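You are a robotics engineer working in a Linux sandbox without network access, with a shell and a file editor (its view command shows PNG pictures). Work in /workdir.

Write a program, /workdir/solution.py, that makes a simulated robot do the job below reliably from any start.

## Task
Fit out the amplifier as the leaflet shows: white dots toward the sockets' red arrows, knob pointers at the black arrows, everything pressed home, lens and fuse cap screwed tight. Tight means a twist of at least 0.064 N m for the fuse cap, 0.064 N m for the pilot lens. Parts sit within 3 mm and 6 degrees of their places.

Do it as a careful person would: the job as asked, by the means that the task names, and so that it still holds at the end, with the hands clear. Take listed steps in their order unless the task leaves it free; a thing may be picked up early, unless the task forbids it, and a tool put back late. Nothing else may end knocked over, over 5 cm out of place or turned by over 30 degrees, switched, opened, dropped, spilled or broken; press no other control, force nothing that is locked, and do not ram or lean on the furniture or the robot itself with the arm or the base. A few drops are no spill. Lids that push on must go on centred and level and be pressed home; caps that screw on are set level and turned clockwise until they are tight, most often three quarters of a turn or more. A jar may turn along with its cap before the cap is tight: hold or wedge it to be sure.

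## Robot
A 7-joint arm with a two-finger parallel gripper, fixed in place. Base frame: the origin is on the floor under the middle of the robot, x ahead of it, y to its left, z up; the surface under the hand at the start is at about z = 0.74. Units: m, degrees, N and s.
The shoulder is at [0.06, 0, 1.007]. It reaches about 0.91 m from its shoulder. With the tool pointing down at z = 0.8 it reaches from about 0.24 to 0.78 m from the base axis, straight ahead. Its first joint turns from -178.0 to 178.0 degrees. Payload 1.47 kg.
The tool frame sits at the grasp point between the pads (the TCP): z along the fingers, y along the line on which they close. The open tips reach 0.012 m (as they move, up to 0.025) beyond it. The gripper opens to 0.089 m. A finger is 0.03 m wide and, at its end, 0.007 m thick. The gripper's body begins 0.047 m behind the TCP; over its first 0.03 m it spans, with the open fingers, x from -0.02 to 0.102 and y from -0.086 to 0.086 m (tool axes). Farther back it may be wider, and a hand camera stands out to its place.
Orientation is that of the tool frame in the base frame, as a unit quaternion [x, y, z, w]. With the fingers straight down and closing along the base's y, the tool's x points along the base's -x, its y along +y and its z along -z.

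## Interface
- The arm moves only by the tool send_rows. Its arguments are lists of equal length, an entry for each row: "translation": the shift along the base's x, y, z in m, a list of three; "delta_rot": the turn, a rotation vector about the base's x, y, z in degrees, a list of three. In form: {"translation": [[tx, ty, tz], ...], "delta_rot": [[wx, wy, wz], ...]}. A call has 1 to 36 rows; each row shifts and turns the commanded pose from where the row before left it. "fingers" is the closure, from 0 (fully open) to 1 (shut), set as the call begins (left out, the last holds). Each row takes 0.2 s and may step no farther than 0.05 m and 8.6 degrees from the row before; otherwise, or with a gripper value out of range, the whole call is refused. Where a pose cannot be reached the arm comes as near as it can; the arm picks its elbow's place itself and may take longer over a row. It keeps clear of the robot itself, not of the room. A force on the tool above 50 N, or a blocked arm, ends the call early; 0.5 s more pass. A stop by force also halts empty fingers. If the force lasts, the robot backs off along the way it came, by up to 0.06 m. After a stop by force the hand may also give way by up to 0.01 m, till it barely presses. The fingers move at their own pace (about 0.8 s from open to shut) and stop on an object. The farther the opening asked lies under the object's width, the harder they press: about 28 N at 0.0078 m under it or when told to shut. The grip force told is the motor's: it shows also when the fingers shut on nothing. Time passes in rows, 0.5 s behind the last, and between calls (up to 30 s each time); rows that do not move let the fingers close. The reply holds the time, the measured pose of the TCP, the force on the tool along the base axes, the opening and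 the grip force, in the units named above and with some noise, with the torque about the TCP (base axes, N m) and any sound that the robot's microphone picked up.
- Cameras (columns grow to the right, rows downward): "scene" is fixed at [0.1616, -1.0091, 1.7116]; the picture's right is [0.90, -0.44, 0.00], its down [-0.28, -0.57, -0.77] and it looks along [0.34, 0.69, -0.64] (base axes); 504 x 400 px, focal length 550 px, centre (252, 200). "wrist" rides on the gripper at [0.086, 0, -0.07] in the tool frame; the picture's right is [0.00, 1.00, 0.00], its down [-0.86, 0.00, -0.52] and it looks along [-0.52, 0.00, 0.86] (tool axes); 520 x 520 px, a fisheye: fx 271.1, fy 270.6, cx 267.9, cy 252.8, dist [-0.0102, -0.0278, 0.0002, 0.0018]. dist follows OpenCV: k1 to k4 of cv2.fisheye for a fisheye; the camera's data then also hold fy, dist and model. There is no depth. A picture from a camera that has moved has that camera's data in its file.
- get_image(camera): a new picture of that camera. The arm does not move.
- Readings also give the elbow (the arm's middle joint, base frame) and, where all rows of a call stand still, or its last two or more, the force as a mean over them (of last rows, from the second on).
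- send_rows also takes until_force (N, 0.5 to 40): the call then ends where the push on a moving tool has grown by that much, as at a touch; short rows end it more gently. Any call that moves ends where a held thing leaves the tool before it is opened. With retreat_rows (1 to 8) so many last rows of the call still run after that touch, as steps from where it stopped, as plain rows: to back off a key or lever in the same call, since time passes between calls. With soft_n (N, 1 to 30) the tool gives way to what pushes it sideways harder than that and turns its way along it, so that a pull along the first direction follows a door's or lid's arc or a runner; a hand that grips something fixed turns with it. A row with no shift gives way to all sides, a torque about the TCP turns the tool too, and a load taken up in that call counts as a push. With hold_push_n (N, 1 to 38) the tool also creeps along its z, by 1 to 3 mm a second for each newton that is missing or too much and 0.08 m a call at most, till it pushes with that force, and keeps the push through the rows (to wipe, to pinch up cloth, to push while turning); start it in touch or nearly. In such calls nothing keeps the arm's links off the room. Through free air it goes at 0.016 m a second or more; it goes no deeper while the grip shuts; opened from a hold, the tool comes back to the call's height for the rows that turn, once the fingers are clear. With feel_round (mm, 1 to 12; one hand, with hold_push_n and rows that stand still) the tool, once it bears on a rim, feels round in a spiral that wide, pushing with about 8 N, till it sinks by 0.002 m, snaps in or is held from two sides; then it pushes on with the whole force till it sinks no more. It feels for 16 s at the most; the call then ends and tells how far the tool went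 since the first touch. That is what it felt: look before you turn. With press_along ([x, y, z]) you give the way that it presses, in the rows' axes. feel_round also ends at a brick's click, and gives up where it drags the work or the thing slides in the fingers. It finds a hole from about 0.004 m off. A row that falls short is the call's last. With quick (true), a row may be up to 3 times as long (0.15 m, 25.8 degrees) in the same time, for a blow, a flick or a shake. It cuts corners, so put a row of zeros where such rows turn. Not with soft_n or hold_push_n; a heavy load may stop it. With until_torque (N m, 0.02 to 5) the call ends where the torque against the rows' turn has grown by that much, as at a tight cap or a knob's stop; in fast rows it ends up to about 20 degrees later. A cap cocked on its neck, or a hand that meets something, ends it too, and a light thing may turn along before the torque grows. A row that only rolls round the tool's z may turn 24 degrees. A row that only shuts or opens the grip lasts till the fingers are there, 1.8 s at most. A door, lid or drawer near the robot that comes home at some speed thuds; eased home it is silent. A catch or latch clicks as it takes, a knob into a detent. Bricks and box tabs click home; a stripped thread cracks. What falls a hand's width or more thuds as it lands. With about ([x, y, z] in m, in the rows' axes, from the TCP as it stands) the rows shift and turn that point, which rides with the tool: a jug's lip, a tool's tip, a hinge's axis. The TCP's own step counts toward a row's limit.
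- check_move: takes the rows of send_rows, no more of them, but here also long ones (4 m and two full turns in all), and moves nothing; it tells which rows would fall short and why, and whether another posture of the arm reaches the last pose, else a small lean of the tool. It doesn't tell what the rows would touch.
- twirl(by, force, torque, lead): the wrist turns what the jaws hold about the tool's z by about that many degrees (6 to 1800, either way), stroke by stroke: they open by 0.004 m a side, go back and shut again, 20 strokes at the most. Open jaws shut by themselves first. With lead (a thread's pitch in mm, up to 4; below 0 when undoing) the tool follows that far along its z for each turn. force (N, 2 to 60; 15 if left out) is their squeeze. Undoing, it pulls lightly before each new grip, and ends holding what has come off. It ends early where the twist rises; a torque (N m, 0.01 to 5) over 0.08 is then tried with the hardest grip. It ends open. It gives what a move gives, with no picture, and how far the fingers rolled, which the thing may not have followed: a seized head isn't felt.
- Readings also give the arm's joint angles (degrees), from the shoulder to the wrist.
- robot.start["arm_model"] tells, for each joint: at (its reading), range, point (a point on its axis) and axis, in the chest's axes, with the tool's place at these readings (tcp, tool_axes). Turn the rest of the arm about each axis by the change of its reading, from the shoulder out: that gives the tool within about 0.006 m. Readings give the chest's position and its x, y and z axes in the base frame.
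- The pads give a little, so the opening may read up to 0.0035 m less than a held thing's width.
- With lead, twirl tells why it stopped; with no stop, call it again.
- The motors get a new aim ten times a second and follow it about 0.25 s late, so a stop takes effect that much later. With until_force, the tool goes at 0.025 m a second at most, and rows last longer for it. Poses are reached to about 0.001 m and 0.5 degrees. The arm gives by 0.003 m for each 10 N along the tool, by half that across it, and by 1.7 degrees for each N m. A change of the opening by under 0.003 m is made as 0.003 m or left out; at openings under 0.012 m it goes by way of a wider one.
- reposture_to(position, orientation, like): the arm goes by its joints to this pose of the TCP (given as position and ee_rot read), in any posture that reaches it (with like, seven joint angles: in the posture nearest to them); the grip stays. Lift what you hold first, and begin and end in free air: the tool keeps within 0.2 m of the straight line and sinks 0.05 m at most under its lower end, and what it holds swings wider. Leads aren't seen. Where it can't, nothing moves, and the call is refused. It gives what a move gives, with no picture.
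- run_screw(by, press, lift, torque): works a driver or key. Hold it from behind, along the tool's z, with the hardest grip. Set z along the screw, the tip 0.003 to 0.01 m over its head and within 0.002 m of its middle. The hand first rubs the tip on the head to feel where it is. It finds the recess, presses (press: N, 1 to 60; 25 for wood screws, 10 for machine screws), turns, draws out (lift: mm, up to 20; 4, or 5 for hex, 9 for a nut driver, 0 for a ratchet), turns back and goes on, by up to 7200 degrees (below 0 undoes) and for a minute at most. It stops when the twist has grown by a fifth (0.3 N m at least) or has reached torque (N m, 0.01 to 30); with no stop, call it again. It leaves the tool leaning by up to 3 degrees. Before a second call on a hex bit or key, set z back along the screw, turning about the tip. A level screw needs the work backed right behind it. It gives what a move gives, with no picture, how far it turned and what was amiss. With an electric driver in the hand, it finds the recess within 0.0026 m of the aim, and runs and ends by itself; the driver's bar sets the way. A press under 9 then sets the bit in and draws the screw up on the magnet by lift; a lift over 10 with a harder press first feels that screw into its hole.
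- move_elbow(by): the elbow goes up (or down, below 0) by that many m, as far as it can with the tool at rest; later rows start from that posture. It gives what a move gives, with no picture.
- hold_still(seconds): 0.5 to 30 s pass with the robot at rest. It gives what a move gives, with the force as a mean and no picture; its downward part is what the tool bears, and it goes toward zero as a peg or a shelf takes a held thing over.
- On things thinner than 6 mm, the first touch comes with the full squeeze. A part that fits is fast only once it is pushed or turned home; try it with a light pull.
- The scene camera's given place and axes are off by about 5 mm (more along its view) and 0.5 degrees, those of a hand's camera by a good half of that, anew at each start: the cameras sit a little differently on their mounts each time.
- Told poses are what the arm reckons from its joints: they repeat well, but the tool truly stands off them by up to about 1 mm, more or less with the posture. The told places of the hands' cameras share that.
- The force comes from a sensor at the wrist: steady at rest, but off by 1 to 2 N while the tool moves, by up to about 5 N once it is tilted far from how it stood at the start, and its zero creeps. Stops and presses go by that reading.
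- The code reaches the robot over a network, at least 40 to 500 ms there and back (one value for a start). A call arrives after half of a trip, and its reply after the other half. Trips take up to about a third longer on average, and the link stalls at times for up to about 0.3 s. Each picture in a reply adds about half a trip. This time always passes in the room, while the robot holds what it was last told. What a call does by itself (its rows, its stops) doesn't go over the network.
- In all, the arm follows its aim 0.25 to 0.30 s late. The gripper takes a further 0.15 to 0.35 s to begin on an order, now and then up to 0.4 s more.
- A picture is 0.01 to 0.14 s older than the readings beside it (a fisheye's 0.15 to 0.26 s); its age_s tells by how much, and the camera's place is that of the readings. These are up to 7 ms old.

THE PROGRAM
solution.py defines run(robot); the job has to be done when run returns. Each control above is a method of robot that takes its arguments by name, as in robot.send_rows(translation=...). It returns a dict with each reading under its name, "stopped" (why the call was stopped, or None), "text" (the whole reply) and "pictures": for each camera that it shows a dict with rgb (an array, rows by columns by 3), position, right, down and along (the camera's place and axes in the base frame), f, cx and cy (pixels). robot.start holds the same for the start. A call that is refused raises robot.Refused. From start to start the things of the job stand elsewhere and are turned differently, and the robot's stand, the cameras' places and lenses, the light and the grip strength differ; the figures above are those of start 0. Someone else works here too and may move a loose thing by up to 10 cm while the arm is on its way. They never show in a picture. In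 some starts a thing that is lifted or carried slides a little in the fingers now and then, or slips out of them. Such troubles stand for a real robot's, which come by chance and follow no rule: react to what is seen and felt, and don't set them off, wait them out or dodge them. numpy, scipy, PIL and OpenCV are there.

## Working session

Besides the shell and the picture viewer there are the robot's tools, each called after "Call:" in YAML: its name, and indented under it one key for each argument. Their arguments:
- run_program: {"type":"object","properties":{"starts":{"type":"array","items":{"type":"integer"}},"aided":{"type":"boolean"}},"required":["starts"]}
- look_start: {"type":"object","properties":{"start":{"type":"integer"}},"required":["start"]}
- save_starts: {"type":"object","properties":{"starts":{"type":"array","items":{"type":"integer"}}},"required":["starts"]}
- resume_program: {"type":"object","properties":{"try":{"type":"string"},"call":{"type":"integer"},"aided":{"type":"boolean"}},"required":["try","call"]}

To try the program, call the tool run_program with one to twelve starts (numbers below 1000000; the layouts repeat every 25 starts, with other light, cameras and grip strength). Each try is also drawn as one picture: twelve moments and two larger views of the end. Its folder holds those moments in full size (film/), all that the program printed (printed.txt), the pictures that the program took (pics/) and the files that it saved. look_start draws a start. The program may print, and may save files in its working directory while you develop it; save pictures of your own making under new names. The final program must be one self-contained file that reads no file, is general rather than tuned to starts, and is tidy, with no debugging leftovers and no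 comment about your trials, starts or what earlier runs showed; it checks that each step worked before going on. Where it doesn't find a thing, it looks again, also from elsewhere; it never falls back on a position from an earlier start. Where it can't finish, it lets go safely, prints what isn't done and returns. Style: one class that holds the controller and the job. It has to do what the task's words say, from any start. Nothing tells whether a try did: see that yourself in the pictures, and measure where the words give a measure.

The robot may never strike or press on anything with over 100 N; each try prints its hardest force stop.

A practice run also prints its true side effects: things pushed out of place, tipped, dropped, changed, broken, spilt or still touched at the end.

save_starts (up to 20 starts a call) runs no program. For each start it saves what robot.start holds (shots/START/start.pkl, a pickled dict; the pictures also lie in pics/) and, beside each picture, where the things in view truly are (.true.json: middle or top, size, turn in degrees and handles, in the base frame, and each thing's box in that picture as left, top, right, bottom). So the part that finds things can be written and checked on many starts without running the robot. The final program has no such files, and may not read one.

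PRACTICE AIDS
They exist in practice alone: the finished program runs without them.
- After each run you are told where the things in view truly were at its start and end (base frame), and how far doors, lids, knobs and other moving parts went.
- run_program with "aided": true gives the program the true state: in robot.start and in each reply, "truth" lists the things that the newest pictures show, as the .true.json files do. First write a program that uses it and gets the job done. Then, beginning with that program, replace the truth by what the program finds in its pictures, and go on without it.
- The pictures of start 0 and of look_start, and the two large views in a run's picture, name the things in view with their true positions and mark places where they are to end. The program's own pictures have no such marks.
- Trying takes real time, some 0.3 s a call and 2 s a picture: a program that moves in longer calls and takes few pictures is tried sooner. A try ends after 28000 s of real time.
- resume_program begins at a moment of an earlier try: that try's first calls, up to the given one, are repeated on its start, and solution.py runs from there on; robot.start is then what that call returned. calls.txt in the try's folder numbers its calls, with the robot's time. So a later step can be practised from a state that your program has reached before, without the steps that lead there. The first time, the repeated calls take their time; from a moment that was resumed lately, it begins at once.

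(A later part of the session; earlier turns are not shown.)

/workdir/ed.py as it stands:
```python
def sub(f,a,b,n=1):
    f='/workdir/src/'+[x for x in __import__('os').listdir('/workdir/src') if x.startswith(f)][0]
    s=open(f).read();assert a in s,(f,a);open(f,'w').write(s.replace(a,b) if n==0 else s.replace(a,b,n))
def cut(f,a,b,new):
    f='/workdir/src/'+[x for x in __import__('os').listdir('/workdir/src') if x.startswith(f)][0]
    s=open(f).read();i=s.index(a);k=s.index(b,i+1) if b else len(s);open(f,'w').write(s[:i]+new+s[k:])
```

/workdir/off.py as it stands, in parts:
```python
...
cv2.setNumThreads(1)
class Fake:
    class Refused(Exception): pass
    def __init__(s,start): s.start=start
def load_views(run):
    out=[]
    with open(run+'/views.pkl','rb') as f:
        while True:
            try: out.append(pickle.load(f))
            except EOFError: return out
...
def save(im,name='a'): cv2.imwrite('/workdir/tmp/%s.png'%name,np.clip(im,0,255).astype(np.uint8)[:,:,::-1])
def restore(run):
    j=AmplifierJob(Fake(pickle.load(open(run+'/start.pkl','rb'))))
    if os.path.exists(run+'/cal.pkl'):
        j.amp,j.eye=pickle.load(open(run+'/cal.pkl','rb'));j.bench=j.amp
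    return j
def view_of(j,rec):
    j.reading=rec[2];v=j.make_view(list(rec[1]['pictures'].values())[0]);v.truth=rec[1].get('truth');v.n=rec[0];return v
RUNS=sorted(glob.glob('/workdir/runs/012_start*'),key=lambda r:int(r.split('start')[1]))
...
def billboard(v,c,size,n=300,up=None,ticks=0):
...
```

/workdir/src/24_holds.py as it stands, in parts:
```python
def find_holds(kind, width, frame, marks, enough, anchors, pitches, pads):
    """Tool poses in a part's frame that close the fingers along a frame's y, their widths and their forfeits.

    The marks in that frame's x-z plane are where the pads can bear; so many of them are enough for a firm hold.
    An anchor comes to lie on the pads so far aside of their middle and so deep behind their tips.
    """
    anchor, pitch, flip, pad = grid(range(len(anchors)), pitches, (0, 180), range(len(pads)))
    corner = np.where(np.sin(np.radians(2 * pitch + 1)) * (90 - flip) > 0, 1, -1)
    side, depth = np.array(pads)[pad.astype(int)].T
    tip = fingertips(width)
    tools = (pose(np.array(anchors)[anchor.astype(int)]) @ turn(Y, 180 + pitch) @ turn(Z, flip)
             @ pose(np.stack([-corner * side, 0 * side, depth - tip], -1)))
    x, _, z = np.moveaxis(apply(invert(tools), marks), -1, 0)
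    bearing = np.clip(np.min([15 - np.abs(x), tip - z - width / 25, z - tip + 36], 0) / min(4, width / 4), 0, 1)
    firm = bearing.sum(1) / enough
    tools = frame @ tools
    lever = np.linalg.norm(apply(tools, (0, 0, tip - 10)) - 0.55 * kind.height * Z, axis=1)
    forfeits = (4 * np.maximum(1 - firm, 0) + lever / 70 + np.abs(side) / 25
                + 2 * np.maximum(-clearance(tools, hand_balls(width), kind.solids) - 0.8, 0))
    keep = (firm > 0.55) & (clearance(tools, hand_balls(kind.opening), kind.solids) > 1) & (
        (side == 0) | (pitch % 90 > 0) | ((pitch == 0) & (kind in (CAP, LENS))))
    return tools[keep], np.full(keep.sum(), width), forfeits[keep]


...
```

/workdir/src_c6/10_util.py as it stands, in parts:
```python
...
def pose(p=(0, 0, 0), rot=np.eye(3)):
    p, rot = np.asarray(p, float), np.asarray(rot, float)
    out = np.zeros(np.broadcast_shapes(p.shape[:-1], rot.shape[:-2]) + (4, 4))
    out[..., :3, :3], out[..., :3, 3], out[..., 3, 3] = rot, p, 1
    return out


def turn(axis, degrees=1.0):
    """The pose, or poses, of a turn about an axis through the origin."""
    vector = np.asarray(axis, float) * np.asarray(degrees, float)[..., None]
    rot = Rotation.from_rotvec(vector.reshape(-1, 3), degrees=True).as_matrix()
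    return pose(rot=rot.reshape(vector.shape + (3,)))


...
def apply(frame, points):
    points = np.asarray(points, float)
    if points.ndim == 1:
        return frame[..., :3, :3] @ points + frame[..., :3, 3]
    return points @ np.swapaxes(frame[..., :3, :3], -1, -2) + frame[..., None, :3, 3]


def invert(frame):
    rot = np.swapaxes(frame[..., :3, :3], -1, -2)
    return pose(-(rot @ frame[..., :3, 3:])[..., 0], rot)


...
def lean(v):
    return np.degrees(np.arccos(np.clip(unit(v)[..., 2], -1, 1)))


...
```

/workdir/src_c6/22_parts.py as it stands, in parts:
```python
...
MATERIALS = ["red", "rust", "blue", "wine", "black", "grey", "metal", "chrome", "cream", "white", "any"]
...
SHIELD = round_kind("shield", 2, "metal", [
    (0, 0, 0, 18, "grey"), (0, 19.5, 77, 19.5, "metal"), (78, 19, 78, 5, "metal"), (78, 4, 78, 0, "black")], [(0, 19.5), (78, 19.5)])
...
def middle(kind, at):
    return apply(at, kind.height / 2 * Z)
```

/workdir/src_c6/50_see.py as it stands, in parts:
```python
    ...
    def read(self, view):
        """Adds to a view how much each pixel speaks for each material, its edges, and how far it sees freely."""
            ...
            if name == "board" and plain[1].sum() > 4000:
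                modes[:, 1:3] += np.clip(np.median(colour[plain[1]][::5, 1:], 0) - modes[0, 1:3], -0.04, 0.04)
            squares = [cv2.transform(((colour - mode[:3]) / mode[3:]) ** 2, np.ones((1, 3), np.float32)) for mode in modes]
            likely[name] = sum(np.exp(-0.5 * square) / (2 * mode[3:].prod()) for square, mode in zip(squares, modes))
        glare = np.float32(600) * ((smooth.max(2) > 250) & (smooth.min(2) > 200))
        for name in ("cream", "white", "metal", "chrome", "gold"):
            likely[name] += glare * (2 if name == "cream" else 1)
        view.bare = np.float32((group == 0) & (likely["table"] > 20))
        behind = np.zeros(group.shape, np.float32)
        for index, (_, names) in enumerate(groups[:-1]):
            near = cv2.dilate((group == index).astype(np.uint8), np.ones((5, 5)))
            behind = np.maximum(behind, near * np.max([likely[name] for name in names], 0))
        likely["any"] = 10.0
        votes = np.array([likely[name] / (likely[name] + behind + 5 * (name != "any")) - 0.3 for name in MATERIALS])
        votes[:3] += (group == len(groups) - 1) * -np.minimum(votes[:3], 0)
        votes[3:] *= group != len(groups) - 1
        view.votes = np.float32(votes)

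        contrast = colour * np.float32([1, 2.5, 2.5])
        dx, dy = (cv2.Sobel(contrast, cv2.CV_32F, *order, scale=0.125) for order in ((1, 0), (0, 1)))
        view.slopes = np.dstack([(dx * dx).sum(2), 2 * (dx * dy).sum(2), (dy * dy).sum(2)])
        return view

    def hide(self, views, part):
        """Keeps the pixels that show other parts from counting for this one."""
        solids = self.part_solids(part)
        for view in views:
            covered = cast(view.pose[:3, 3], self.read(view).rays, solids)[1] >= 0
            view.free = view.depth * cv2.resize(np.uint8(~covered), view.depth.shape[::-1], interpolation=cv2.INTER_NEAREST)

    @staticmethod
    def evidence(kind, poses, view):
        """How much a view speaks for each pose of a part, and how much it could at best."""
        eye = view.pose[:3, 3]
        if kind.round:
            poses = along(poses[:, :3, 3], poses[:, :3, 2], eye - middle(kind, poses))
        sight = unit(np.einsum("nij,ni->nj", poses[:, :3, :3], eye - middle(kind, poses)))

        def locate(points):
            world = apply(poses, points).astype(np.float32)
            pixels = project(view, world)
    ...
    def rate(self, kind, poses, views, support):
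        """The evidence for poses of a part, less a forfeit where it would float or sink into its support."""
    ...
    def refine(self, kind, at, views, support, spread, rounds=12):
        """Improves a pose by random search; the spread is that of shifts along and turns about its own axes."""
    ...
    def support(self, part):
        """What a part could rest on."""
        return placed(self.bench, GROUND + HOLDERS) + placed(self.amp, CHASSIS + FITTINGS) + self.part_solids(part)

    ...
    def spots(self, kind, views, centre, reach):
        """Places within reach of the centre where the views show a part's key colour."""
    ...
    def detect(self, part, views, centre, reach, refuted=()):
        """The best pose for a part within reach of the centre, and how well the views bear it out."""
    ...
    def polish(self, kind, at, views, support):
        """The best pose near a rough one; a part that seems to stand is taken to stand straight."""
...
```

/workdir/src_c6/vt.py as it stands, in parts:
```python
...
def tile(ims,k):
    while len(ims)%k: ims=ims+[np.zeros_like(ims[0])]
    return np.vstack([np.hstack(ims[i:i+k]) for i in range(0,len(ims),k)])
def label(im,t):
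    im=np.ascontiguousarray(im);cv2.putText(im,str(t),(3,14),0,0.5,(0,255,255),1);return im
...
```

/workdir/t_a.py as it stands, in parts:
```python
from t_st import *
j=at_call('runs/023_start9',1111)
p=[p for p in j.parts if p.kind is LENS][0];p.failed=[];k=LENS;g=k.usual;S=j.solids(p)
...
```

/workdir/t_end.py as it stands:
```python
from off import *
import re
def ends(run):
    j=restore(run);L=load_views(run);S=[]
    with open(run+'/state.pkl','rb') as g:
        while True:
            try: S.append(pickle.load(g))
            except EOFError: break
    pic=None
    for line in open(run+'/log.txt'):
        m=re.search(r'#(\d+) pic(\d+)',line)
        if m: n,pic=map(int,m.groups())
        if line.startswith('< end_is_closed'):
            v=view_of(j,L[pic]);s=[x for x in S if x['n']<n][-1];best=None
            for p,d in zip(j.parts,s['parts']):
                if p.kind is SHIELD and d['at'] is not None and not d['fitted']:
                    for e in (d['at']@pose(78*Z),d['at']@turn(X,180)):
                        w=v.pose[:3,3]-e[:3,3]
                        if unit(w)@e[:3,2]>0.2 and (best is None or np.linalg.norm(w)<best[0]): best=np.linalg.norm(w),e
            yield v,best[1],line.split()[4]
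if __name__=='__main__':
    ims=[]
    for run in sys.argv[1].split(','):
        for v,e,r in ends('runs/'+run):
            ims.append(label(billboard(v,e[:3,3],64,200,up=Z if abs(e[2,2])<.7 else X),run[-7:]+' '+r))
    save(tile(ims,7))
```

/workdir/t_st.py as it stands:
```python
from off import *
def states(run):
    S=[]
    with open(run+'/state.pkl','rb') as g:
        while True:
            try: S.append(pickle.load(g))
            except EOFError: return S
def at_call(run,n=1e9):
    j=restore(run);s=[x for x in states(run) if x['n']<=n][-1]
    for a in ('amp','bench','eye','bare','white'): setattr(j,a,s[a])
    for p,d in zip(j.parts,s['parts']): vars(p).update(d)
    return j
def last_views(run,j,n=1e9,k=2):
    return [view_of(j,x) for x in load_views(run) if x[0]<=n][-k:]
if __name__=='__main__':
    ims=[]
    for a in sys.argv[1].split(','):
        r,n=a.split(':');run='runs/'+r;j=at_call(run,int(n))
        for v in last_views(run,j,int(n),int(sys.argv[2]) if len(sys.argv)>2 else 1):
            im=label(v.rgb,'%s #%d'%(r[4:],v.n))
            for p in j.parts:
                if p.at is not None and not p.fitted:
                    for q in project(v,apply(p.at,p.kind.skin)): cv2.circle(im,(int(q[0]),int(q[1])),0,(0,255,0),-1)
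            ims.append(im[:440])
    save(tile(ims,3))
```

```bash
cd /workdir && python - <<'EOF'
from ed import *
sub('24',"+ lever / 70 + np.abs(side) / 25\n","+ lever / 70 + np.abs(side) / 25 + np.maximum(5 - depth, 0) * (width > 10)\n")
EOF
cat t_end2.py; for s in 4 6 8 9; do echo "== $s"; grep "^[<>!M]" runs/023_start$s/log.txt | awk '/> push_on shield/{f=1} /> push_on guard/{f=0} f' | grep -E "^(< locate|< end_is|!|MOVED valve sh|< survey|< conf|> take)" | cut -c1-150 | sed -e 's/ft \[.*//' | head -34; done
```

```text
from t_end import *
def feat(view,end):
    x, y = grid(np.arange(-5, 5.1, 0.5), np.arange(-5, 5.1, 0.5))
    circles = np.array([2.4, 4.5, 7.2, 9.5])[:, None, None] * level(np.arange(0.0, 360, 15)) + np.stack([x, y, 0 * x], -1)[:, None, None]
    core, inner, outer, face = np.moveaxis(np.log(sample(view.rgb.sum(2), project(view, apply(end, circles))) + 30), 1, 0)
    low, high = np.percentile(outer - inner, (20, 80), axis=1)
    ratio = np.maximum(low, -high) / (np.mean(np.abs(inner - core) + np.abs(face - outer), 1) + 0.04)
    i=ratio.argmax()
    return ratio.max(), low[i], x[i], y[i]
for run in sys.argv[1].split(','):
    for v,e,r in ends('runs/'+run): print(run,r,np.round(feat(v,e),2).tolist())
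== 4
< locate . K[ -0.1 320.8 767.5] tilt 90 head 142.2 q0.87 TRUE d[-2.  -0.  -0.2] tilt 90 yaw -126.0 
< end_is_closed True ratio 4.26 facing 0.78 
> take shield hop(2.6/0.0 rest) call 633
< confirm  q0.75 off 0.8 
MOVED valve shield [-194.7 -134.9  778.4] tilt 0 yaw -126.0 call 650
< locate . K[-194.3 -134.7  779. ] tilt 0 head -105.0 q0.43 TRUE d[-0.4 -0.3 -0.6] tilt 0 yaw -126.0 
< end_is_closed True ratio 7.28 facing 1.00 
> take shield hop(0.3/0.2 final) call 656
< confirm  q0.61 off 0.5 
MOVED valve shield [ -8.3 124.8 842.4] tilt 0 yaw -111.0 call 683
< locate . K[132.3 339.  767.5] tilt 92 head -128.8 q0.79 TRUE d[-0.1 -0.6 -1.1] tilt 90 yaw 154.0 
< end_is_closed False ratio 0.15 facing 0.79 
> take shield hop(2.9/0.0 rest) call 694
< confirm  q0.76 off 0.9 
< locate . K[-195.5 -135.2  779. ] tilt 0 head 0.0 q0.32 TRUE d[0.7 0.3 0.4] tilt 178 yaw -127.0 
< end_is_closed False ratio 0.06 facing 1.00 
> take shield hop(7.2/0.0 rest) call 719
! confirm the shield has been moved
! take the shield has been moved
! push_on the shield has been moved
< locate . K[-190.4 -131.5  779. ] tilt 0 head -0.0 q0.32 TRUE d[-4.4 -3.1  0.4] tilt 178 yaw -127.0 
< end_is_closed False ratio 0.16 facing 1.00 
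> take shield hop(7.1/0.0 rest) call 738
! confirm the shield has been moved
! take the shield has been moved
! push_on the shield has been moved
< locate . K[-192.5 -135.5  779. ] tilt 0 head -0.0 q0.31 TRUE d[-2.3  0.4  0.4] tilt 178 yaw -127.0 
< end_is_closed False ratio 0.06 facing 1.00 
> take shield hop(8.1/0.0 rest) call 759
! confirm the shield has been moved
! take the shield has been moved
! push_on the shield has been moved
< survey  gua[-196   30] shiNone kno[-27 252] kno[-89 201] kno[-96 267] fus[ -79 -313] len[ -72 -401] fus[ -75 -210] cpu10
< survey  gua[-196   31] shiNone kno[-27 252] kno[-89 202] kno[-96 268] fus[ -79 -312] len[ -72 -401] fus[ -75 -210] cpu10
== 6
== 8
< locate . K[-36.2 329.5 767.5] tilt 90 head 167.5 q0.71 TRUE d[ 1.1 -0.7  0.3] tilt 90 yaw 78.0 
< end_is_closed True ratio 2.29 facing 0.78 
> take shield hop(2.5/0.0 rest) call 602
< confirm  q0.76 off 0.7 
MOVED valve shield [-195.2  374.4  778.9] tilt 0 yaw -6.0 call 619
< locate . K[-195.4  375.7  779. ] tilt 0 head -0.0 q0.66 TRUE d[ 0.2 -1.3 -0.1] tilt 0 yaw -6.0 
< end_is_closed True ratio 9.03 facing 1.00 
> take shield hop(0.2/0.1 final) call 627
< confirm  q0.73 off 1.1 
MOVED valve shield [ -8.6 123.8 842.9] tilt 0 yaw -68.0 call 662
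< locate . K[149.2 368.8 759.1] tilt 90 head 18.6 q0.53 TRUE d[ 1.7 -0.7 -0.2] tilt 90 yaw 90.0 
< end_is_closed False ratio 0.45 facing 0.78 
> take shield hop(6.6/0.0 rest) call 672
< confirm  q0.69 off 0.6 
MOVED valve shield [-194.2  374.8  758.9] tilt 90 yaw 60.0 call 689
< survey  gua[  76 -305] shi[ -65 -304] kno[-70 227] kno[-16 210] kno[-94 325] fus[332  14] len[ -51 -362] fus[ -75 -210] cpu8
< survey  gua[  76 -305] shi[313 555] kno[-70 228] kno[-16 211] kno[-94 325] fus[ -49 -314] len[ -50 -361] fus[ -75 -210] cpu8
< survey  gua[  76 -305] shiNone kno[-70 227] kno[-15 210] kno[-94 325] fus[ -49 -314] len[ -50 -363] fus[ -75 -210] cpu10
< survey  gua[  76 -305] shiNone kno[-16 210] kno[-69 227] kno[-94 325] fus[ -49 -314] len[ -50 -362] fus[ -75 -210] cpu9
! locate the shield wasn't found
! push_on the shield wasn't found
< survey  gua[  75 -305] shi[-195  375] kno[-70 228] kno[-16 211] kno[-95 325] fus[ -49 -314] len[ -51 -362] fus[ -75 -210] cpu9
< survey  gua[  75 -305] shi[ -65 -305] kno[-70 228] kno[-16 210] kno[-95 325] fus[330  16] len[ -51 -361] fus[ -75 -210] cpu9
< survey  gua[  75 -305] shi[315 556] kno[-70 228] kno[-16 210] kno[-95 325] fus[ -49 -314] len[ -51 -361] fus[ -75 -210] cpu8
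! locate no place for the camera
! push_on no place for the camera
! locate no place for the camera
! push_on no place for the camera
! locate no place for the camera
! push_on no place for the camera
! locate no place for the camera
! push_on no place for the camera
! locate no place for the camera
! push_on no place for the camera
== 9
< locate . K[-69.2 311.  767. ] tilt 90 head -178.8 q0.74 TRUE d[-1.4  0.5 -1.4] tilt 90 yaw -88.0 
< end_is_closed True ratio 2.73 facing 0.77 
> take shield hop(3.3/0.0 rest) call 554
< confirm  q0.79 off 2.2 
MOVED valve shield [-193.8 -312.   776.6] tilt 0 yaw -128.0 call 572
< locate . K[-192.4 -311.9  779. ] tilt 0 head -105.0 q0.40 TRUE d[-1.4 -0.2 -2.4] tilt 0 yaw -128.0 
< end_is_closed True ratio 9.82 facing 1.00 
> take shield hop(0.4/0.3 final) call 578
< confirm  q0.72 off 3.0 
MOVED valve shield [ -7.8 125.8 840.6] tilt 0 yaw -113.0 call 605
< locate . K[ -6.4 291.1 766.8] tilt 90 head -19.1 q0.92 TRUE d[ 1.1  1.9 -1.2] tilt 90 yaw -21.0 
< end_is_closed False ratio 0.24 facing 0.79 
> take shield hop(2.3/0.0 rest) call 617
< confirm  q0.77 off 1.5 
MOVED valve shield [-195.6  374.2  776.6] tilt 0 yaw 108.0 call 636
< survey  gua[  75 -305] shi[-204  410] kno[-74 265] kno[-74 210] kno[-16 210] fus[ -82 -296] len[ -43 -378] fus[ -75 -210] cpu9
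< survey  gua[  75 -305] shi[-202  410] kno[-74 265] kno[-74 210] kno[-16 210] fus[ -83 -296] len[ -43 -379] fus[ -75 -210] cpu8
! locate the shield wasn't found
! push_on the shield wasn't found
< survey  gua[  75 -305] shi[-196  373] kno[-74 264] kno[-74 210] kno[-16 210] fus[ -83 -296] len[ -44 -379] fus[ -75 -210] cpu8
< survey  gua[  75 -305] shi[-205  409] kno[-74 264] kno[-74 210] kno[-16 210] fus[ -83 -296] len[ -43 -379] fus[ -75 -210] cpu9
< survey  gua[  75 -305] shi[-204  410] kno[-74 264] kno[-74 210] kno[-16 210] fus[ -83 -296] len[ -44 -379] fus[ -75 -210] cpu8
! locate the shield wasn't found
! push_on the shield wasn't found
< survey  gua[  74 -305] shi[-196  373] kno[-74 264] kno[-74 209] kno[-16 209] fus[ -83 -296] len[ -44 -380] fus[ -76 -210] cpu8
< survey  gua[  74 -305] shi[-203  409] kno[-74 264] kno[-74 209] kno[-16 210] fus[ -83 -296] len[ -43 -380] fus[ -76 -210] cpu9
< survey  gua[  74 -305] shi[-203  413] kno[-74 264] kno[-74 209] kno[-16 209] fus[ -83 -296] len[ -44 -380] fus[ -76 -210] cpu10
! locate the shield wasn't found
! push_on the shield wasn't found
< survey  gua[  74 -305] shi[-196  373] kno[-74 264] kno[-75 210] kno[-16 210] fus[ -83 -296] len[ -44 -380] fus[ -76 -210] cpu8
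< survey  gua[  74 -305] shi[-202  408] kno[-74 265] kno[-75 210] kno[-16 210] fus[ -83 -296] len[ -43 -379] fus[ -76 -210] cpu9
< locate . K[-196.2  373.6  779. ] tilt 0 head 0.0 q0.67 TRUE d[ 0.2  0.5 -2.4] tilt 0 yaw 108.0 
< end_is_closed True ratio 12.64 facing 1.00 
> take shield hop(0.3/0.2 final) call 963
```

```bash
cd /workdir && cat > t_sv.py <<'EOF'
from t_st import *
CASES=[('023_start4',719,(-195,-135,779)),('023_start8',693,(-194,375,759)),('023_start9',640,(-195,374,779)),('023_start9',578,(-193,-312,779)),('023_start4',656,(-195,-135,779))]
if __name__=='__main__':
  ims=[]
  for r,n,c in CASES:
    run='runs/'+r;j=at_call(run,n);c=apply(j.amp,c);V=[x for x in load_views(run) if x[0]<=n+1][-3:]
    V=[view_of(j,x) for x in V];V=sorted(V,key=lambda v:np.linalg.norm(v.pose[:3,3]-c))[:2]
    for v in V:
        j.read(v);ims.append(label(billboard(v,c,150,200),'%s %d'%(r[4:],v.n)))
        w=SimpleNamespace(**vars(v));w.rgb=np.dstack([(v.votes[MATERIALS.index('metal')]+.3)*255,(v.votes[MATERIALS.index('grey')]+.3)*255,np.sqrt(v.slopes[...,0]+v.slopes[...,2])*2000]).astype(np.float32)
        ims.append(billboard(w,c,150,200))
  save(tile(ims,4))
EOF
python t_sv.py
```

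```text
(no output)
```

View /workdir/tmp/a.png

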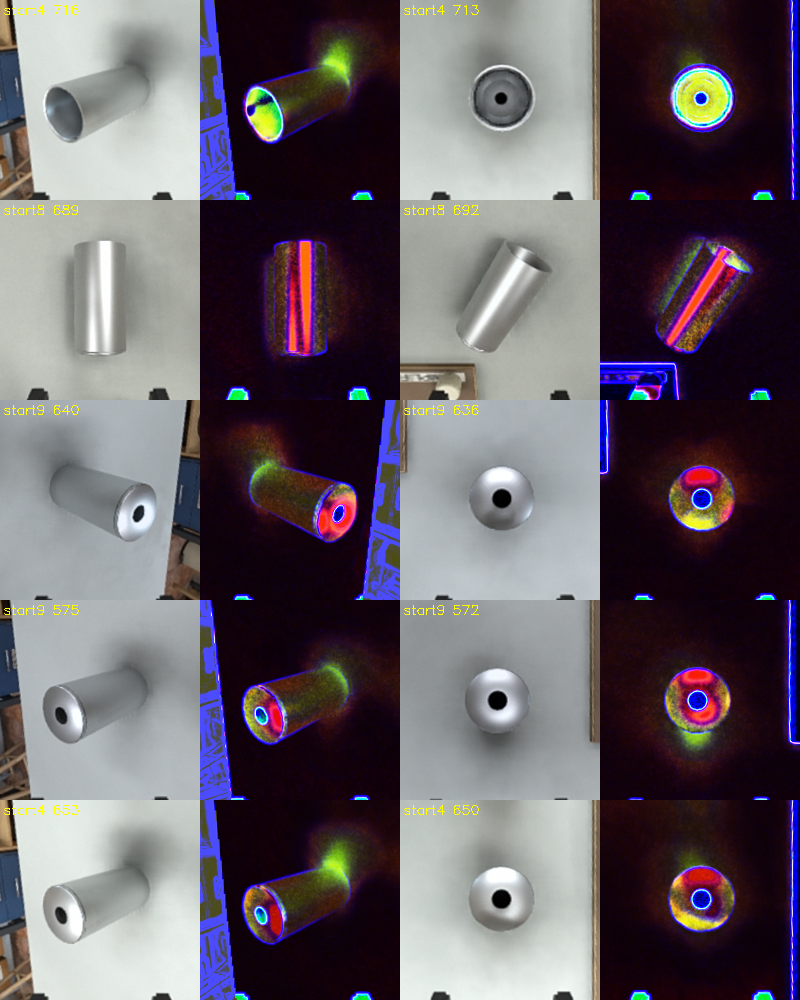

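```bash
cd /workdir && cat > t_shd.py <<'EOF'
from t_st import *
import re
def cases():
    """pairs of close views with the shields (truth) that they were aimed at"""
    out=[]
    for run in ['runs/023_start4','runs/023_start8','runs/023_start9']:
        L=load_views(run);seen=[]
        for a,b in zip(L,L[1:]):
            if b[0]-a[0]>5 or 'wrist' not in a[1]['pictures'] or 'wrist' not in b[1]['pictures'] or a[0]<500: continue
            j=None
            for t in a[1].get('truth') or []:
                c=1000*np.array(t['centre'])
                if t['name']!='valve shield' or c[2]>800: continue
                d=[np.linalg.norm(1000*np.array(x[1]['pictures']['wrist']['position'])-c) for x in (a,b)]
                if 165<d[0]<235 and 165<d[1]<300 and sum(np.linalg.norm(c-s)<5 for s in seen)<3:
                    seen.append(c);out.append((run,a,b,t))
    for run in RUNS:
        L=load_views(run);todo=pickle.load(open(run+'/todo.pkl','rb'));k=11
        for t in todo:
            if 'cartridge' in t['name']: continue
            n=2 if max(t['size'])>0.05 or 'lens' in t['name'] else 1
            if t['name']=='valve shield' and t['centre'][2]<0.7625: out.append((run,L[k],L[k+1],t))
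            k+=n
    return out
if not os.path.exists('tmp/shd.pkl'): pickle.dump(cases(),open('tmp/shd.pkl','wb'))
def evaluate():
  res=[]
  for run,a,b,t in pickle.load(open('tmp/shd.pkl','rb')):
    j=at_call(run,a[0]) if '023' in run else restore(run);c=1000*np.array(t['centre'])
    V=[view_of(j,x) for x in (a,b)]
    for p in j.parts:
        if p.kind is SHIELD and p.at is not None and np.linalg.norm(middle(SHIELD,p.at)-c)<60: p.at=None
    p=SimpleNamespace(kind=SHIELD,at=None,last=None)
    q,at=j.detect(p,V,c,(54,54))
    e=np.linalg.norm((middle(SHIELD,at)-c)[:2]) if at is not None else 99
    p.at=at;j.parts.append(p);n=SimpleNamespace(kind=SHIELD,at=None,last=None)
    neg=j.detect(n,V,c,(150,150))
    print(run[5:],a[0],'tilt',t.get('tilt'),'z%.0f'%c[2],'q%.2f err%.1f lean%.0f'%(q,e,lean(at[:3,2]) if at is not None else -1),'| next %.2f'%neg[0],apply(invert(j.amp),middle(SHIELD,neg[1])).round() if neg[1] is not None else '',flush=True)
if __name__=='__main__': evaluate()
EOF
time python t_shd.py
```

```text
023_start4 627 tilt 90 z768 q0.87 err2.0 lean90 | next 0.21 [131. 341. 768.]
023_start4 627 tilt 90 z767 q0.61 err0.8 lean89 | next 0.17 [131. 340. 767.]
023_start4 630 tilt 90 z768 q0.86 err1.3 lean90 | next 0.21 [131. 340. 768.]
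023_start4 630 tilt 90 z767 q0.54 err1.7 lean96 | next 0.47 [181. 458. 802.]
023_start4 633 tilt 90 z768 q0.79 err1.3 lean90 | next 0.25 [-30. 383. 779.]
023_start4 650 tilt 0 z779 q0.43 err0.5 lean0 | next 0.09 [ -72. -194.  787.]
023_start4 653 tilt 0 z779 q0.45 err0.3 lean0 | next 0.10 [ -69. -197.  787.]
023_start4 688 tilt 90 z767 q0.79 err0.6 lean92 | next 0.16 [134. 340. 767.]
023_start4 919 tilt 90 z759 q0.19 err1.2 lean90 | next 0.10 [-139. -439.  760.]
023_start4 943 tilt 90 z759 q0.16 err9.9 lean89 | next 0.09 [-406. -282.  760.]
023_start8 562 tilt 90 z759 q0.43 err0.4 lean90 | next 0.22 [197. 424. 779.]
023_start8 596 tilt 90 z768 q0.71 err1.2 lean90 | next 0.04 [120. 241. 787.]
023_start8 599 tilt 90 z768 q0.66 err1.3 lean90 | next 0.10 [ 40. 232. 787.]
023_start8 602 tilt 90 z768 q0.71 err1.1 lean87 | next 0.01 [-201.  432.  760.]
023_start8 619 tilt 0 z779 q0.65 err1.3 lean0 | next 0.09 [-114.  240.  790.]
023_start8 623 tilt 0 z779 q0.56 err1.2 lean0 | next 0.09 [-379.  185.  760.]
023_start8 666 tilt 90 z759 q0.53 err1.8 lean90 | next 0.23 [305. 209. 779.]
023_start8 669 tilt 90 z759 q0.50 err1.2 lean90 | next 0.20 [133. 266. 787.]
023_start8 689 tilt 90 z759 q0.26 err1.9 lean90 | next 0.02 [-134.  236.  779.]
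023_start8 806 tilt 90 z759 q0.24 err1.5 lean90 | next 0.12 [-370.  321.  779.]
023_start9 504 tilt 90 z768 q0.70 err2.7 lean90 | next 0.45 [130. 225. 787.]
023_start9 548 tilt 90 z768 q0.74 err1.5 lean90 | next 0.12 [ 79. 486. 779.]
023_start9 548 tilt 90 z768 q0.89 err2.0 lean90 | next 0.09 [133. 453. 779.]
023_start9 551 tilt 90 z768 q0.73 err2.5 lean91 | next 0.29 [103. 185. 787.]
023_start9 551 tilt 90 z768 q0.78 err2.3 lean90 | next 0.20 [ 37. 227. 787.]
023_start9 554 tilt 90 z768 q0.77 err2.7 lean90 | next 0.08 [-148.  298.  779.]
023_start9 572 tilt 0 z779 q0.40 err1.4 lean0 | next 0.07 [-115. -160.  791.]
023_start9 575 tilt 0 z779 q0.35 err1.4 lean0 | next 0.07 [-123. -169.  787.]
023_start9 578 tilt 0 z779 q0.44 err1.7 lean0 | next -0.06 [ -67. -253.  787.]
023_start9 636 tilt 0 z779 q0.08 err15.5 lean93 | next 0.01 [-118.  218.  787.]
023_start9 663 tilt 0 z779 q0.67 err0.8 lean0 | next 0.07 [-132.  302.  779.]
023_start9 666 tilt 0 z779 q0.44 err0.6 lean0 | next 0.07 [-380.  179.  760.]
dir/runs/012_start3 104 tilt 90 z760 q0.35 err5.7 lean90 | next 0.10 [ 42. 358. 787.]
dir/runs/012_start13 104 tilt 90 z760 q0.91 err90.5 lean90 | next 0.48 [152. 380. 759.]
dir/runs/012_start15 82 tilt 90 z759 q0.55 err1.4 lean90 | next 0.67 [-17. 327. 768.]
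dir/runs/012_start18 103 tilt 90 z759 q0.56 err0.1 lean90 | next 0.18 [ 54. 296. 787.]<string>:933: RuntimeWarning: invalid value encountered in divide

real	1m0.553s
user	1m0.300s
sys	0m0.884s
```

```bash
cd /workdir && python - <<'EOF'
from ed import *
cut('50','        behind = np.zeros(group.shape','    def hide(','''
        contrast = colour * np.float32([1, 2.5, 2.5])
        dx, dy = (cv2.Sobel(contrast, cv2.CV_32F, *order, scale=0.125) for order in ((1, 0), (0, 1)))
        gain = cv2.blur(np.float32(1 + G1 * (group == 0)), (3, 3))[..., None]
        view.slopes = gain * np.dstack([(dx * dx).sum(2), 2 * (dx * dy).sum(2), (dy * dy).sum(2)])
        shading = cv2.GaussianBlur(np.hypot(*(cv2.Sobel(cv2.GaussianBlur(colour[..., 0], (0, 0), 1.2), cv2.CV_32F, *order, scale=0.125)
                                              for order in ((1, 0), (0, 1)))), (0, 0), G3)
        shiny = (group == 0) * (1 - 1 / (1 + (shading / G2) ** 4))

        behind = np.zeros(group.shape, np.float32)
        for index, (_, names) in enumerate(groups[:-1]):
            near = cv2.dilate((group == index).astype(np.uint8), np.ones((5, 5)))
            behind = np.maximum(behind, near * np.max([likely[name] for name in names], 0))
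        likely["any"] = 10.0
        votes = np.array([likely[name] / (likely[name] + behind * (1 - shiny * (name == "metal")) + 5 * (name != "any")) - 0.3
                          for name in MATERIALS])
        votes[:3] += (group == len(groups) - 1) * -np.minimum(votes[:3], 0)
        votes[3:] *= group != len(groups) - 1
        view.votes = np.float32(votes)
        return view

''')
EOF
sed -i 's/^class Fake:/G1,G2,G3=[float(x) for x in os.environ.get("G","0,0.008,2").split(",")]\nclass Fake:/' off.py
python - <<'EOF'
import pickle
C=pickle.load(open('/workdir/tmp/shd.pkl','rb'))
keep=[c for i,c in enumerate(C) if i in (0,5,8,9,10,14,16,18,19,21,26,29,31,32,34,35)]
import sys; sys.path.insert(0,'/workdir')
from t_st import *
L=load_views('runs/023_start4');i=[k for k,x in enumerate(L) if x[0]==713][0]
keep.append(('runs/023_start4',L[i],L[i+1],[t for t in L[i][1]['truth'] if t['name']=='valve shield' and t.get('tilt',0)>170][0]))
pickle.dump(keep,open('/workdir/tmp/shd.pkl','wb'))
EOF
(G=0,0.008,2 python t_shd.py > tmp/p1.txt 2>&1 & G=5,0.008,2 python t_shd.py > tmp/p2.txt 2>&1; wait); paste <(cut -c1-100 tmp/p1.txt) <(sed 's/.* q/q/' tmp/p2.txt); G=5,0.008,2 python t_sv.py
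```

```text
023_start4 627 tilt 90 z768 q0.89 err1.8 lean90 | next 0.21 [131. 341. 768.]	q0.90 err1.8 lean90 | next 0.24 [131. 341. 768.]
023_start4 627 tilt 90 z767 q0.75 err1.5 lean91 | next 0.07 [102. 375. 763.]	q0.78 err1.5 lean91 | next 0.08 [102. 375. 763.]
023_start4 630 tilt 90 z768 q0.87 err1.9 lean90 | next 0.27 [131. 340. 768.]	q0.87 err1.8 lean90 | next 0.30 [130. 339. 768.]
<string>:939: RuntimeWarning: invalid value encountered in divide	<string>:939: RuntimeWarning: invalid value encountered in divide
023_start4 630 tilt 90 z767 q0.76 err0.3 lean83 | next 0.13 [107. 382. 764.]	q0.79 err0.3 lean83 | next 0.20 [ 75. 382. 779.]
023_start4 633 tilt 90 z768 q0.79 err1.3 lean90 | next 0.31 [-32. 384. 779.]	q0.79 err1.0 lean90 | next 0.34 [-32. 384. 779.]
023_start4 650 tilt 0 z779 q0.44 err10.1 lean91 | next 0.26 [-195. -135.  779.]	q0.68 err0.5 lean0 | next 0.09 [ -72. -194.  787.]
023_start4 653 tilt 0 z779 q0.55 err0.5 lean0 | next 0.10 [ -69. -197.  787.]	q0.68 err0.3 lean0 | next 0.10 [ -69. -197.  787.]
023_start4 688 tilt 90 z767 q0.88 err0.9 lean92 | next 0.23 [230. 215. 760.]	q0.91 err1.1 lean92 | next 0.27 [229. 210. 761.]
023_start4 919 tilt 90 z759 q0.58 err0.5 lean90 | next 0.23 [ -68. -411.  763.]	q0.66 err0.5 lean90 | next 0.27 [ -69. -413.  764.]
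023_start4 943 tilt 90 z759 q0.55 err6.7 lean89 | next 0.10 [-420. -304.  760.]	q0.59 err6.1 lean89 | next 0.10 [-420. -304.  760.]
023_start8 562 tilt 90 z759 q0.62 err1.1 lean90 | next 0.26 [211. 171. 760.]	q0.66 err1.1 lean90 | next 0.28 [230. 201. 761.]
023_start8 596 tilt 90 z768 q0.83 err1.4 lean90 | next 0.26 [ -2. 472. 760.]	q0.85 err1.4 lean90 | next 0.28 [ -3. 479. 760.]
023_start8 599 tilt 90 z768 q0.76 err1.6 lean90 | next 0.12 [ 77. 309. 787.]	q0.78 err1.7 lean89 | next 0.14 [ 71. 309. 787.]
023_start8 602 tilt 90 z768 q0.74 err0.8 lean90 | next 0.02 [-105.  347.  770.]	q0.72 err5.5 lean88 | next 0.13 [  5. 372. 763.]
023_start8 619 tilt 0 z779 q0.73 err1.3 lean0 | next 0.04 [-81. 341. 766.]	q0.86 err1.3 lean0 | next 0.08 [-84. 343. 766.]
023_start8 623 tilt 0 z779 q0.65 err1.2 lean0 | next 0.04 [-130.  302.  763.]	q0.77 err1.2 lean0 | next 0.06 [-132.  302.  763.]
023_start8 666 tilt 90 z759 q0.83 err2.1 lean90 | next 0.24 [145. 369. 760.]	q0.88 err2.0 lean90 | next 0.29 [154. 369. 760.]
023_start8 669 tilt 90 z759 q0.70 err2.0 lean90 | next 0.24 [144. 370. 760.]	q0.76 err1.2 lean90 | next 0.23 [136. 369. 759.]
023_start8 689 tilt 90 z759 q0.73 err8.6 lean90 | next 0.20 [-202.  373.  761.]	q0.80 err8.6 lean90 | next 0.28 [-202.  373.  760.]
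023_start8 806 tilt 90 z759 q0.76 err1.8 lean90 | next 0.17 [-194.  372.  759.]	q0.81 err4.1 lean90 | next 0.24 [-202.  371.  759.]
023_start9 504 tilt 90 z768 q0.75 err6.5 lean90 | next 0.48 [139. 228. 787.]	q0.77 err6.4 lean90 | next 0.55 [138. 227. 787.]
023_start9 548 tilt 90 z768 q0.76 err1.2 lean89 | next 0.12 [ 79. 486. 779.]	q0.77 err1.3 lean89 | next 0.12 [ 80. 486. 779.]
023_start9 548 tilt 90 z768 q0.90 err2.0 lean90 | next 0.20 [156. 220. 768.]	q0.90 err2.0 lean90 | next 0.21 [156. 220. 767.]
023_start9 551 tilt 90 z768 q0.74 err2.5 lean91 | next 0.29 [103. 185. 787.]	q0.75 err2.6 lean91 | next 0.30 [104. 185. 787.]
023_start9 551 tilt 90 z768 q0.78 err2.1 lean90 | next 0.20 [ 37. 227. 787.]	q0.79 err2.1 lean90 | next 0.22 [100. 212. 787.]
023_start9 554 tilt 90 z768 q0.77 err2.7 lean90 | next 0.11 [-132.  312.  782.]	q0.77 err2.7 lean90 | next 0.13 [-131.  312.  782.]
023_start9 572 tilt 0 z779 q0.50 err1.4 lean0 | next 0.09 [ -47. -386.  764.]	q0.63 err1.5 lean0 | next 0.11 [ -46. -388.  762.]
023_start9 575 tilt 0 z779 q0.46 err14.1 lean91 | next 0.07 [ -46. -389.  761.]	q0.52 err14.3 lean91 | next 0.10 [ -46. -389.  761.]
023_start9 578 tilt 0 z779 q0.59 err15.3 lean90 | next 0.10 [-195. -329.  761.]	q0.66 err16.0 lean92 | next 0.22 [-192. -324.  762.]
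023_start9 636 tilt 0 z779 q0.40 err6.5 lean92 | next 0.10 [-379.  302.  760.]	q0.46 err6.6 lean92 | next 0.10 [-353.  323.  779.]
023_start9 663 tilt 0 z779 q0.78 err0.8 lean0 | next 0.10 [-137.  291.  779.]	q0.92 err1.0 lean0 | next 0.11 [-137.  291.  779.]
023_start9 666 tilt 0 z779 q0.54 err0.6 lean0 | next 0.03 [-122.  289.  762.]	q0.67 err0.6 lean0 | next 0.05 [-122.  289.  762.]
dir/runs/012_start3 104 tilt 90 z760 q0.84 err7.5 lean90 | next 0.25 [-106.  469.  758.]	q0.92 err7.5 lean90 | next 0.35 [-106.  469.  759.]
dir/runs/012_start13 104 tilt 90 z760 q0.92 err90.4 lean90 | next 0.76 [152. 373. 760.]	q0.93 err90.3 lean90 | next 0.81 [152. 372. 759.]
dir/runs/012_start15 82 tilt 90 z759 q0.85 err1.6 lean90 | next 0.78 [-17. 328. 768.]	q0.89 err1.3 lean90 | next 0.81 [-17. 328. 768.]
dir/runs/012_start18 103 tilt 90 z759 q0.75 err0.5 lean90 | next 0.31 [206. 326. 760.]	q0.80 err0.4 lean90 | next 0.36 [207. 328. 760.]Traceback (most recent call last):
  File "<stdin>", line 7, in <module>
IndexError: list index out of range
```

View /workdir/tmp/a.png

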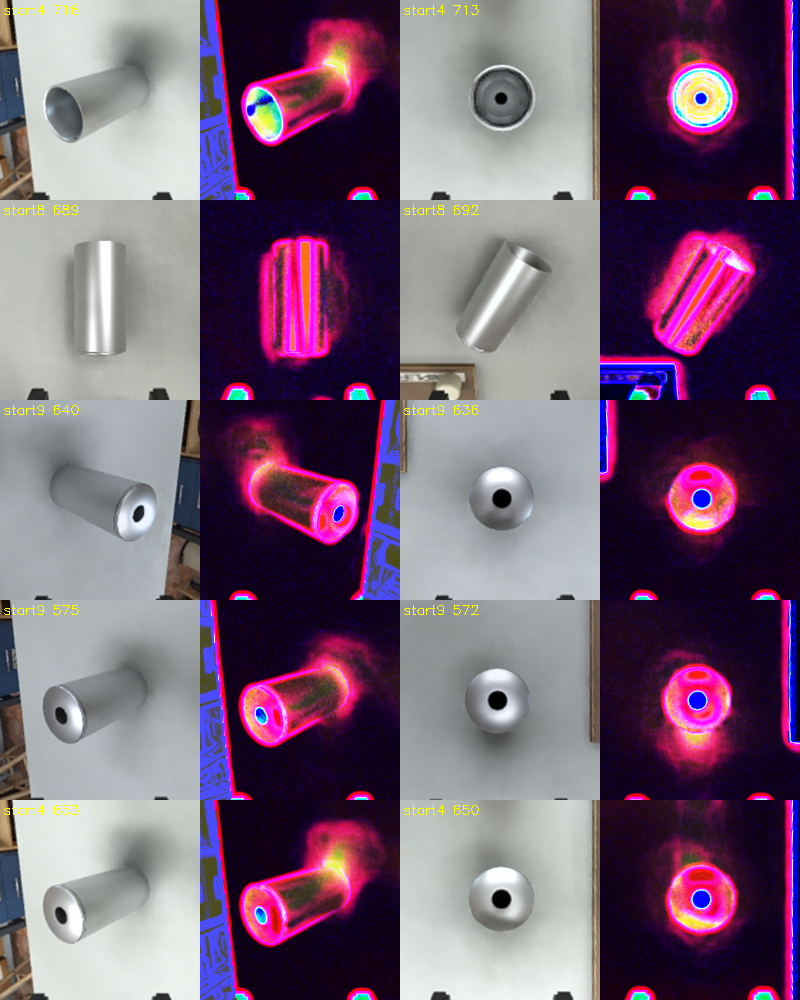

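```bash
cd /workdir && python - <<'EOF'
import pickle
C=pickle.load(open('/workdir/tmp/shd.pkl','rb'))
keep=[c for i,c in enumerate(C) if i in (5,8,9,10,14,16,18,19,26,27,28,29,31,32,34,35)]
import sys; sys.path.insert(0,'/workdir')
from t_st import *
L=load_views('runs/023_start4');i=[k for k,x in enumerate(L) if x[0]==713][0]
for x in L[i-1:i+4]: print(x[0],[(t['centre'],t.get('tilt')) for t in x[1]['truth'] if t['name']=='valve shield'])
keep.append(('runs/023_start4',L[i],L[i+1],dict(centre=apply(at_call('runs/023_start4',713).amp,(-194.8,-134.9,779.4))/1000,tilt=178)))
pickle.dump(keep,open('/workdir/tmp/shd.pkl','wb'))
EOF
cat > t_shd2.py <<'EOF'
from t_st import *
import off
D=[]
for run,a,b,t in pickle.load(open('tmp/shd.pkl','rb')):
    j=at_call(run,a[0]) if '023' in run else restore(run);c=1000*np.array(t['centre'])
    if '023_start9' in run: j.amp=j.bench=pose(-2.4*Z)@j.amp
    for p in j.parts:
        if p.kind is SHIELD and p.at is not None and np.linalg.norm(middle(SHIELD,p.at)-c)<60: p.at=None
    D.append((j,a,b,t,c))
print('tilt',' '.join('%9d'%t.get('tilt',0) for _,_,_,t,_ in D))
for g in sys.argv[1:]:
    off.G1,off.G2,off.G3=[float(x) for x in g.split(',')];o=[]
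    for j,a,b,t,c in D:
        V=[view_of(j,x) for x in (a,b)];p=SimpleNamespace(kind=SHIELD,at=None,last=None)
        q,at=j.detect(p,V,c,(54,54));e=np.linalg.norm((middle(SHIELD,at)-c)[:2]);bad=abs(lean(at[:3,2])-90)<30 and abs(t.get('tilt',0)-90)>30
        o.append('%.2f/%4.1f'%(q,e) if not bad else '%.2f/ BAD'%q)
    print(g,' '.join(o),flush=True)
EOF
(python t_shd2.py 0,1,2 5,1,2 15,1,2 5,0.018,2 > tmp/p1.txt 2>&1 & python t_shd2.py 2,0.012,2 5,0.012,1 15,0.012,1 15,0.018,1 > tmp/p2.txt 2>&1; wait); cat tmp/p1.txt tmp/p2.txt | grep -v Warn
```

```text
699 [([0.557, -0.095, 0.843], 0), ([0.697, 0.119, 0.767], 90)]
713 []
716 []
719 []
722 []
tilt         0        90        90        90         0        90        90        90         0         0         0         0         0        90        90        90       178
0,1,2 0.43/ 0.5 0.19/ 1.2 0.16/ 9.9 0.43/ 0.4 0.65/ 1.3 0.53/ 1.8 0.26/ 1.9 0.24/ 1.5 0.11/ BAD 0.40/ 1.8 0.43/ 2.0 0.08/ BAD 0.41/ 1.3 0.35/ 5.7 0.55/ 1.4 0.56/ 0.1 0.32/ 0.9
5,1,2 0.56/ 0.5 0.27/ 1.2 0.21/ 9.8 0.48/ 2.9 0.78/ 1.3 0.58/ 1.8 0.33/ 2.0 0.32/ 1.5 0.17/ BAD 0.53/ 1.8 0.55/ 2.0 0.15/13.7 0.54/ 1.3 0.43/ 5.7 0.60/ 1.4 0.61/ 1.0 0.45/ 5.4
15,1,2 0.61/ 0.5 0.30/ 1.2 0.23/ 9.8 0.50/ 2.8 0.83/ 1.3 0.60/ 1.6 0.37/ 2.1 0.35/ 0.5 0.60/ 1.6 0.58/ 1.6 0.60/ 2.2 0.23/13.5 0.60/ 1.3 0.47/ 5.7 0.62/ 1.4 0.64/ 0.1 0.56/ 0.9
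5,0.018,2 0.63/ 0.4 0.51/ 0.9 0.44/ 1.9 0.64/ 1.1 0.84/ 1.3 0.76/ 1.9 0.64/ 1.8 0.64/ 2.2 0.37/ BAD 0.61/ 1.7 0.64/ 1.9 0.45/ 0.8 0.63/ 1.3 0.79/ 0.1 0.85/ 1.6 0.78/ 0.4 0.46/15.0
tilt         0        90        90        90         0        90        90        90         0         0         0         0         0        90        90        90       178
2,0.012,2 0.62/ 0.5 0.55/ 0.7 0.50/ 6.6 0.64/ 1.1 0.81/ 1.3 0.81/ 2.0 0.67/ 8.2 0.70/ 3.6 0.43/ BAD 0.59/ 1.8 0.62/ 1.9 0.36/ BAD 0.60/ 1.3 0.85/ 7.2 0.86/ 1.6 0.76/ 1.1 0.41/15.0
5,0.012,1 0.65/ 0.4 0.57/ 0.7 0.50/ 4.5 0.64/ 1.1 0.85/ 1.3 0.80/ 2.5 0.71/ 1.8 0.73/ 2.1 0.44/ BAD 0.62/ 1.7 0.65/ 1.9 0.38/ BAD 0.64/ 1.3 0.83/ 7.8 0.87/ 1.6 0.79/ 0.3 0.47/15.0
15,0.012,1 0.70/ 0.4 0.61/ 0.7 0.53/ 5.3 0.66/ 1.2 0.91/ 1.3 0.83/ 2.6 0.74/ 1.9 0.76/ 2.2 0.48/ BAD 0.67/ 1.6 0.70/ 1.8 0.40/ BAD 0.69/ 1.3 0.87/ 8.0 0.89/ 1.7 0.80/ 1.2 0.55/15.0
15,0.018,1 0.67/ 0.4 0.55/ 1.0 0.45/ 6.2 0.65/ 1.3 0.89/ 1.3 0.77/ 2.3 0.67/ 1.8 0.67/ 1.9 0.40/ BAD 0.65/ 1.6 0.68/ 1.8 0.35/ BAD 0.67/ 1.3 0.81/ 0.3 0.86/ 1.7 0.80/ 0.5 0.54/15.0
```

```bash
cd /workdir && cat > t_a.py <<'EOF'
from t_st import *
import off
off.G1,off.G2,off.G3=6,0.018,2
C=pickle.load(open('tmp/shd.pkl','rb'))
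for i in (8,11,16):
    run,a,b,t=C[i];j=at_call(run,a[0]);c=1000*np.array(t['centre'])
    if '023_start9' in run: j.amp=j.bench=pose(-2.4*Z)@j.amp
    for p in j.parts:
        if p.kind is SHIELD and p.at is not None and np.linalg.norm(middle(SHIELD,p.at)-c)<60: p.at=None
    V=[view_of(j,x) for x in (a,b)];p=SimpleNamespace(kind=SHIELD,at=None,last=None);j.hide(V,p)
    at=pose(c-39*Z) if i!=16 else pose(c+39*Z)@turn(X,180);S=j.support(p)
    print(run,a[0],b[0],c,j.rate(SHIELD,at[None],V,S),[j.rate(SHIELD,at[None],[v],None) for v in V],[j.evidence(SHIELD.standing,at[None],v) for v in V])
    q,f=j.refine(SHIELD,at,V,S,[1.5,1.5,0,0,0,0]);print(' plumb',round(q,2),middle(SHIELD,f)-c)
    q,f=j.polish(SHIELD,at,V,S);print(' polish',round(q,2),middle(SHIELD,f)-c,lean(f[:3,2]))
    print(' spots',(j.spots(SHIELD.standing,V,c,(54,54))-c)[:4].tolist())
EOF
python t_a.py
```

```text
runs/023_start9 572 575 [ 369. -332.  779.] [0.5] [array([0.3]), array([0.8])] [(array([437.3]), array([1209.1])), (array([963.7]), array([1050.9]))]
 plumb 0.63 [-1.4 -1.   0. ]
 polish 0.63 [-1.5 -1.   0. ] 8.102757220463912e-05
 spots [[-3.1082708591657138, -23.98621796503278, 39.02766458850897]]
runs/023_start9 636 640 [370. 354. 779.] [0.4] [array([0.4]), array([0.5])] [(array([549.8]), array([1209.])), (array([598.8]), array([1034.3]))]
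 plumb 0.45 [-0.4 -0.6  0. ]
 polish 0.45 [-0.4 -0.6  0. ] 8.102757220463912e-05
 spots [[6.050185532731746, 11.974775781597032, 39.02766458850897]]
runs/023_start4 713 716 [ 371.  -355.1  780. ] [0.3] [array([0.8]), array([0.3])] [(array([0.6]), array([nan])), (array([102.6]), array([nan]))]
 plumb 0.4 [1.4 1.4 0. ]
 polish 0.42 [ 2.   2.2 -0.1] 177.94481776236145
 spots [[53.879556636747225, 42.15439925592051, 38.60000000000002]]<string>:939: RuntimeWarning: invalid value encountered in divide
```

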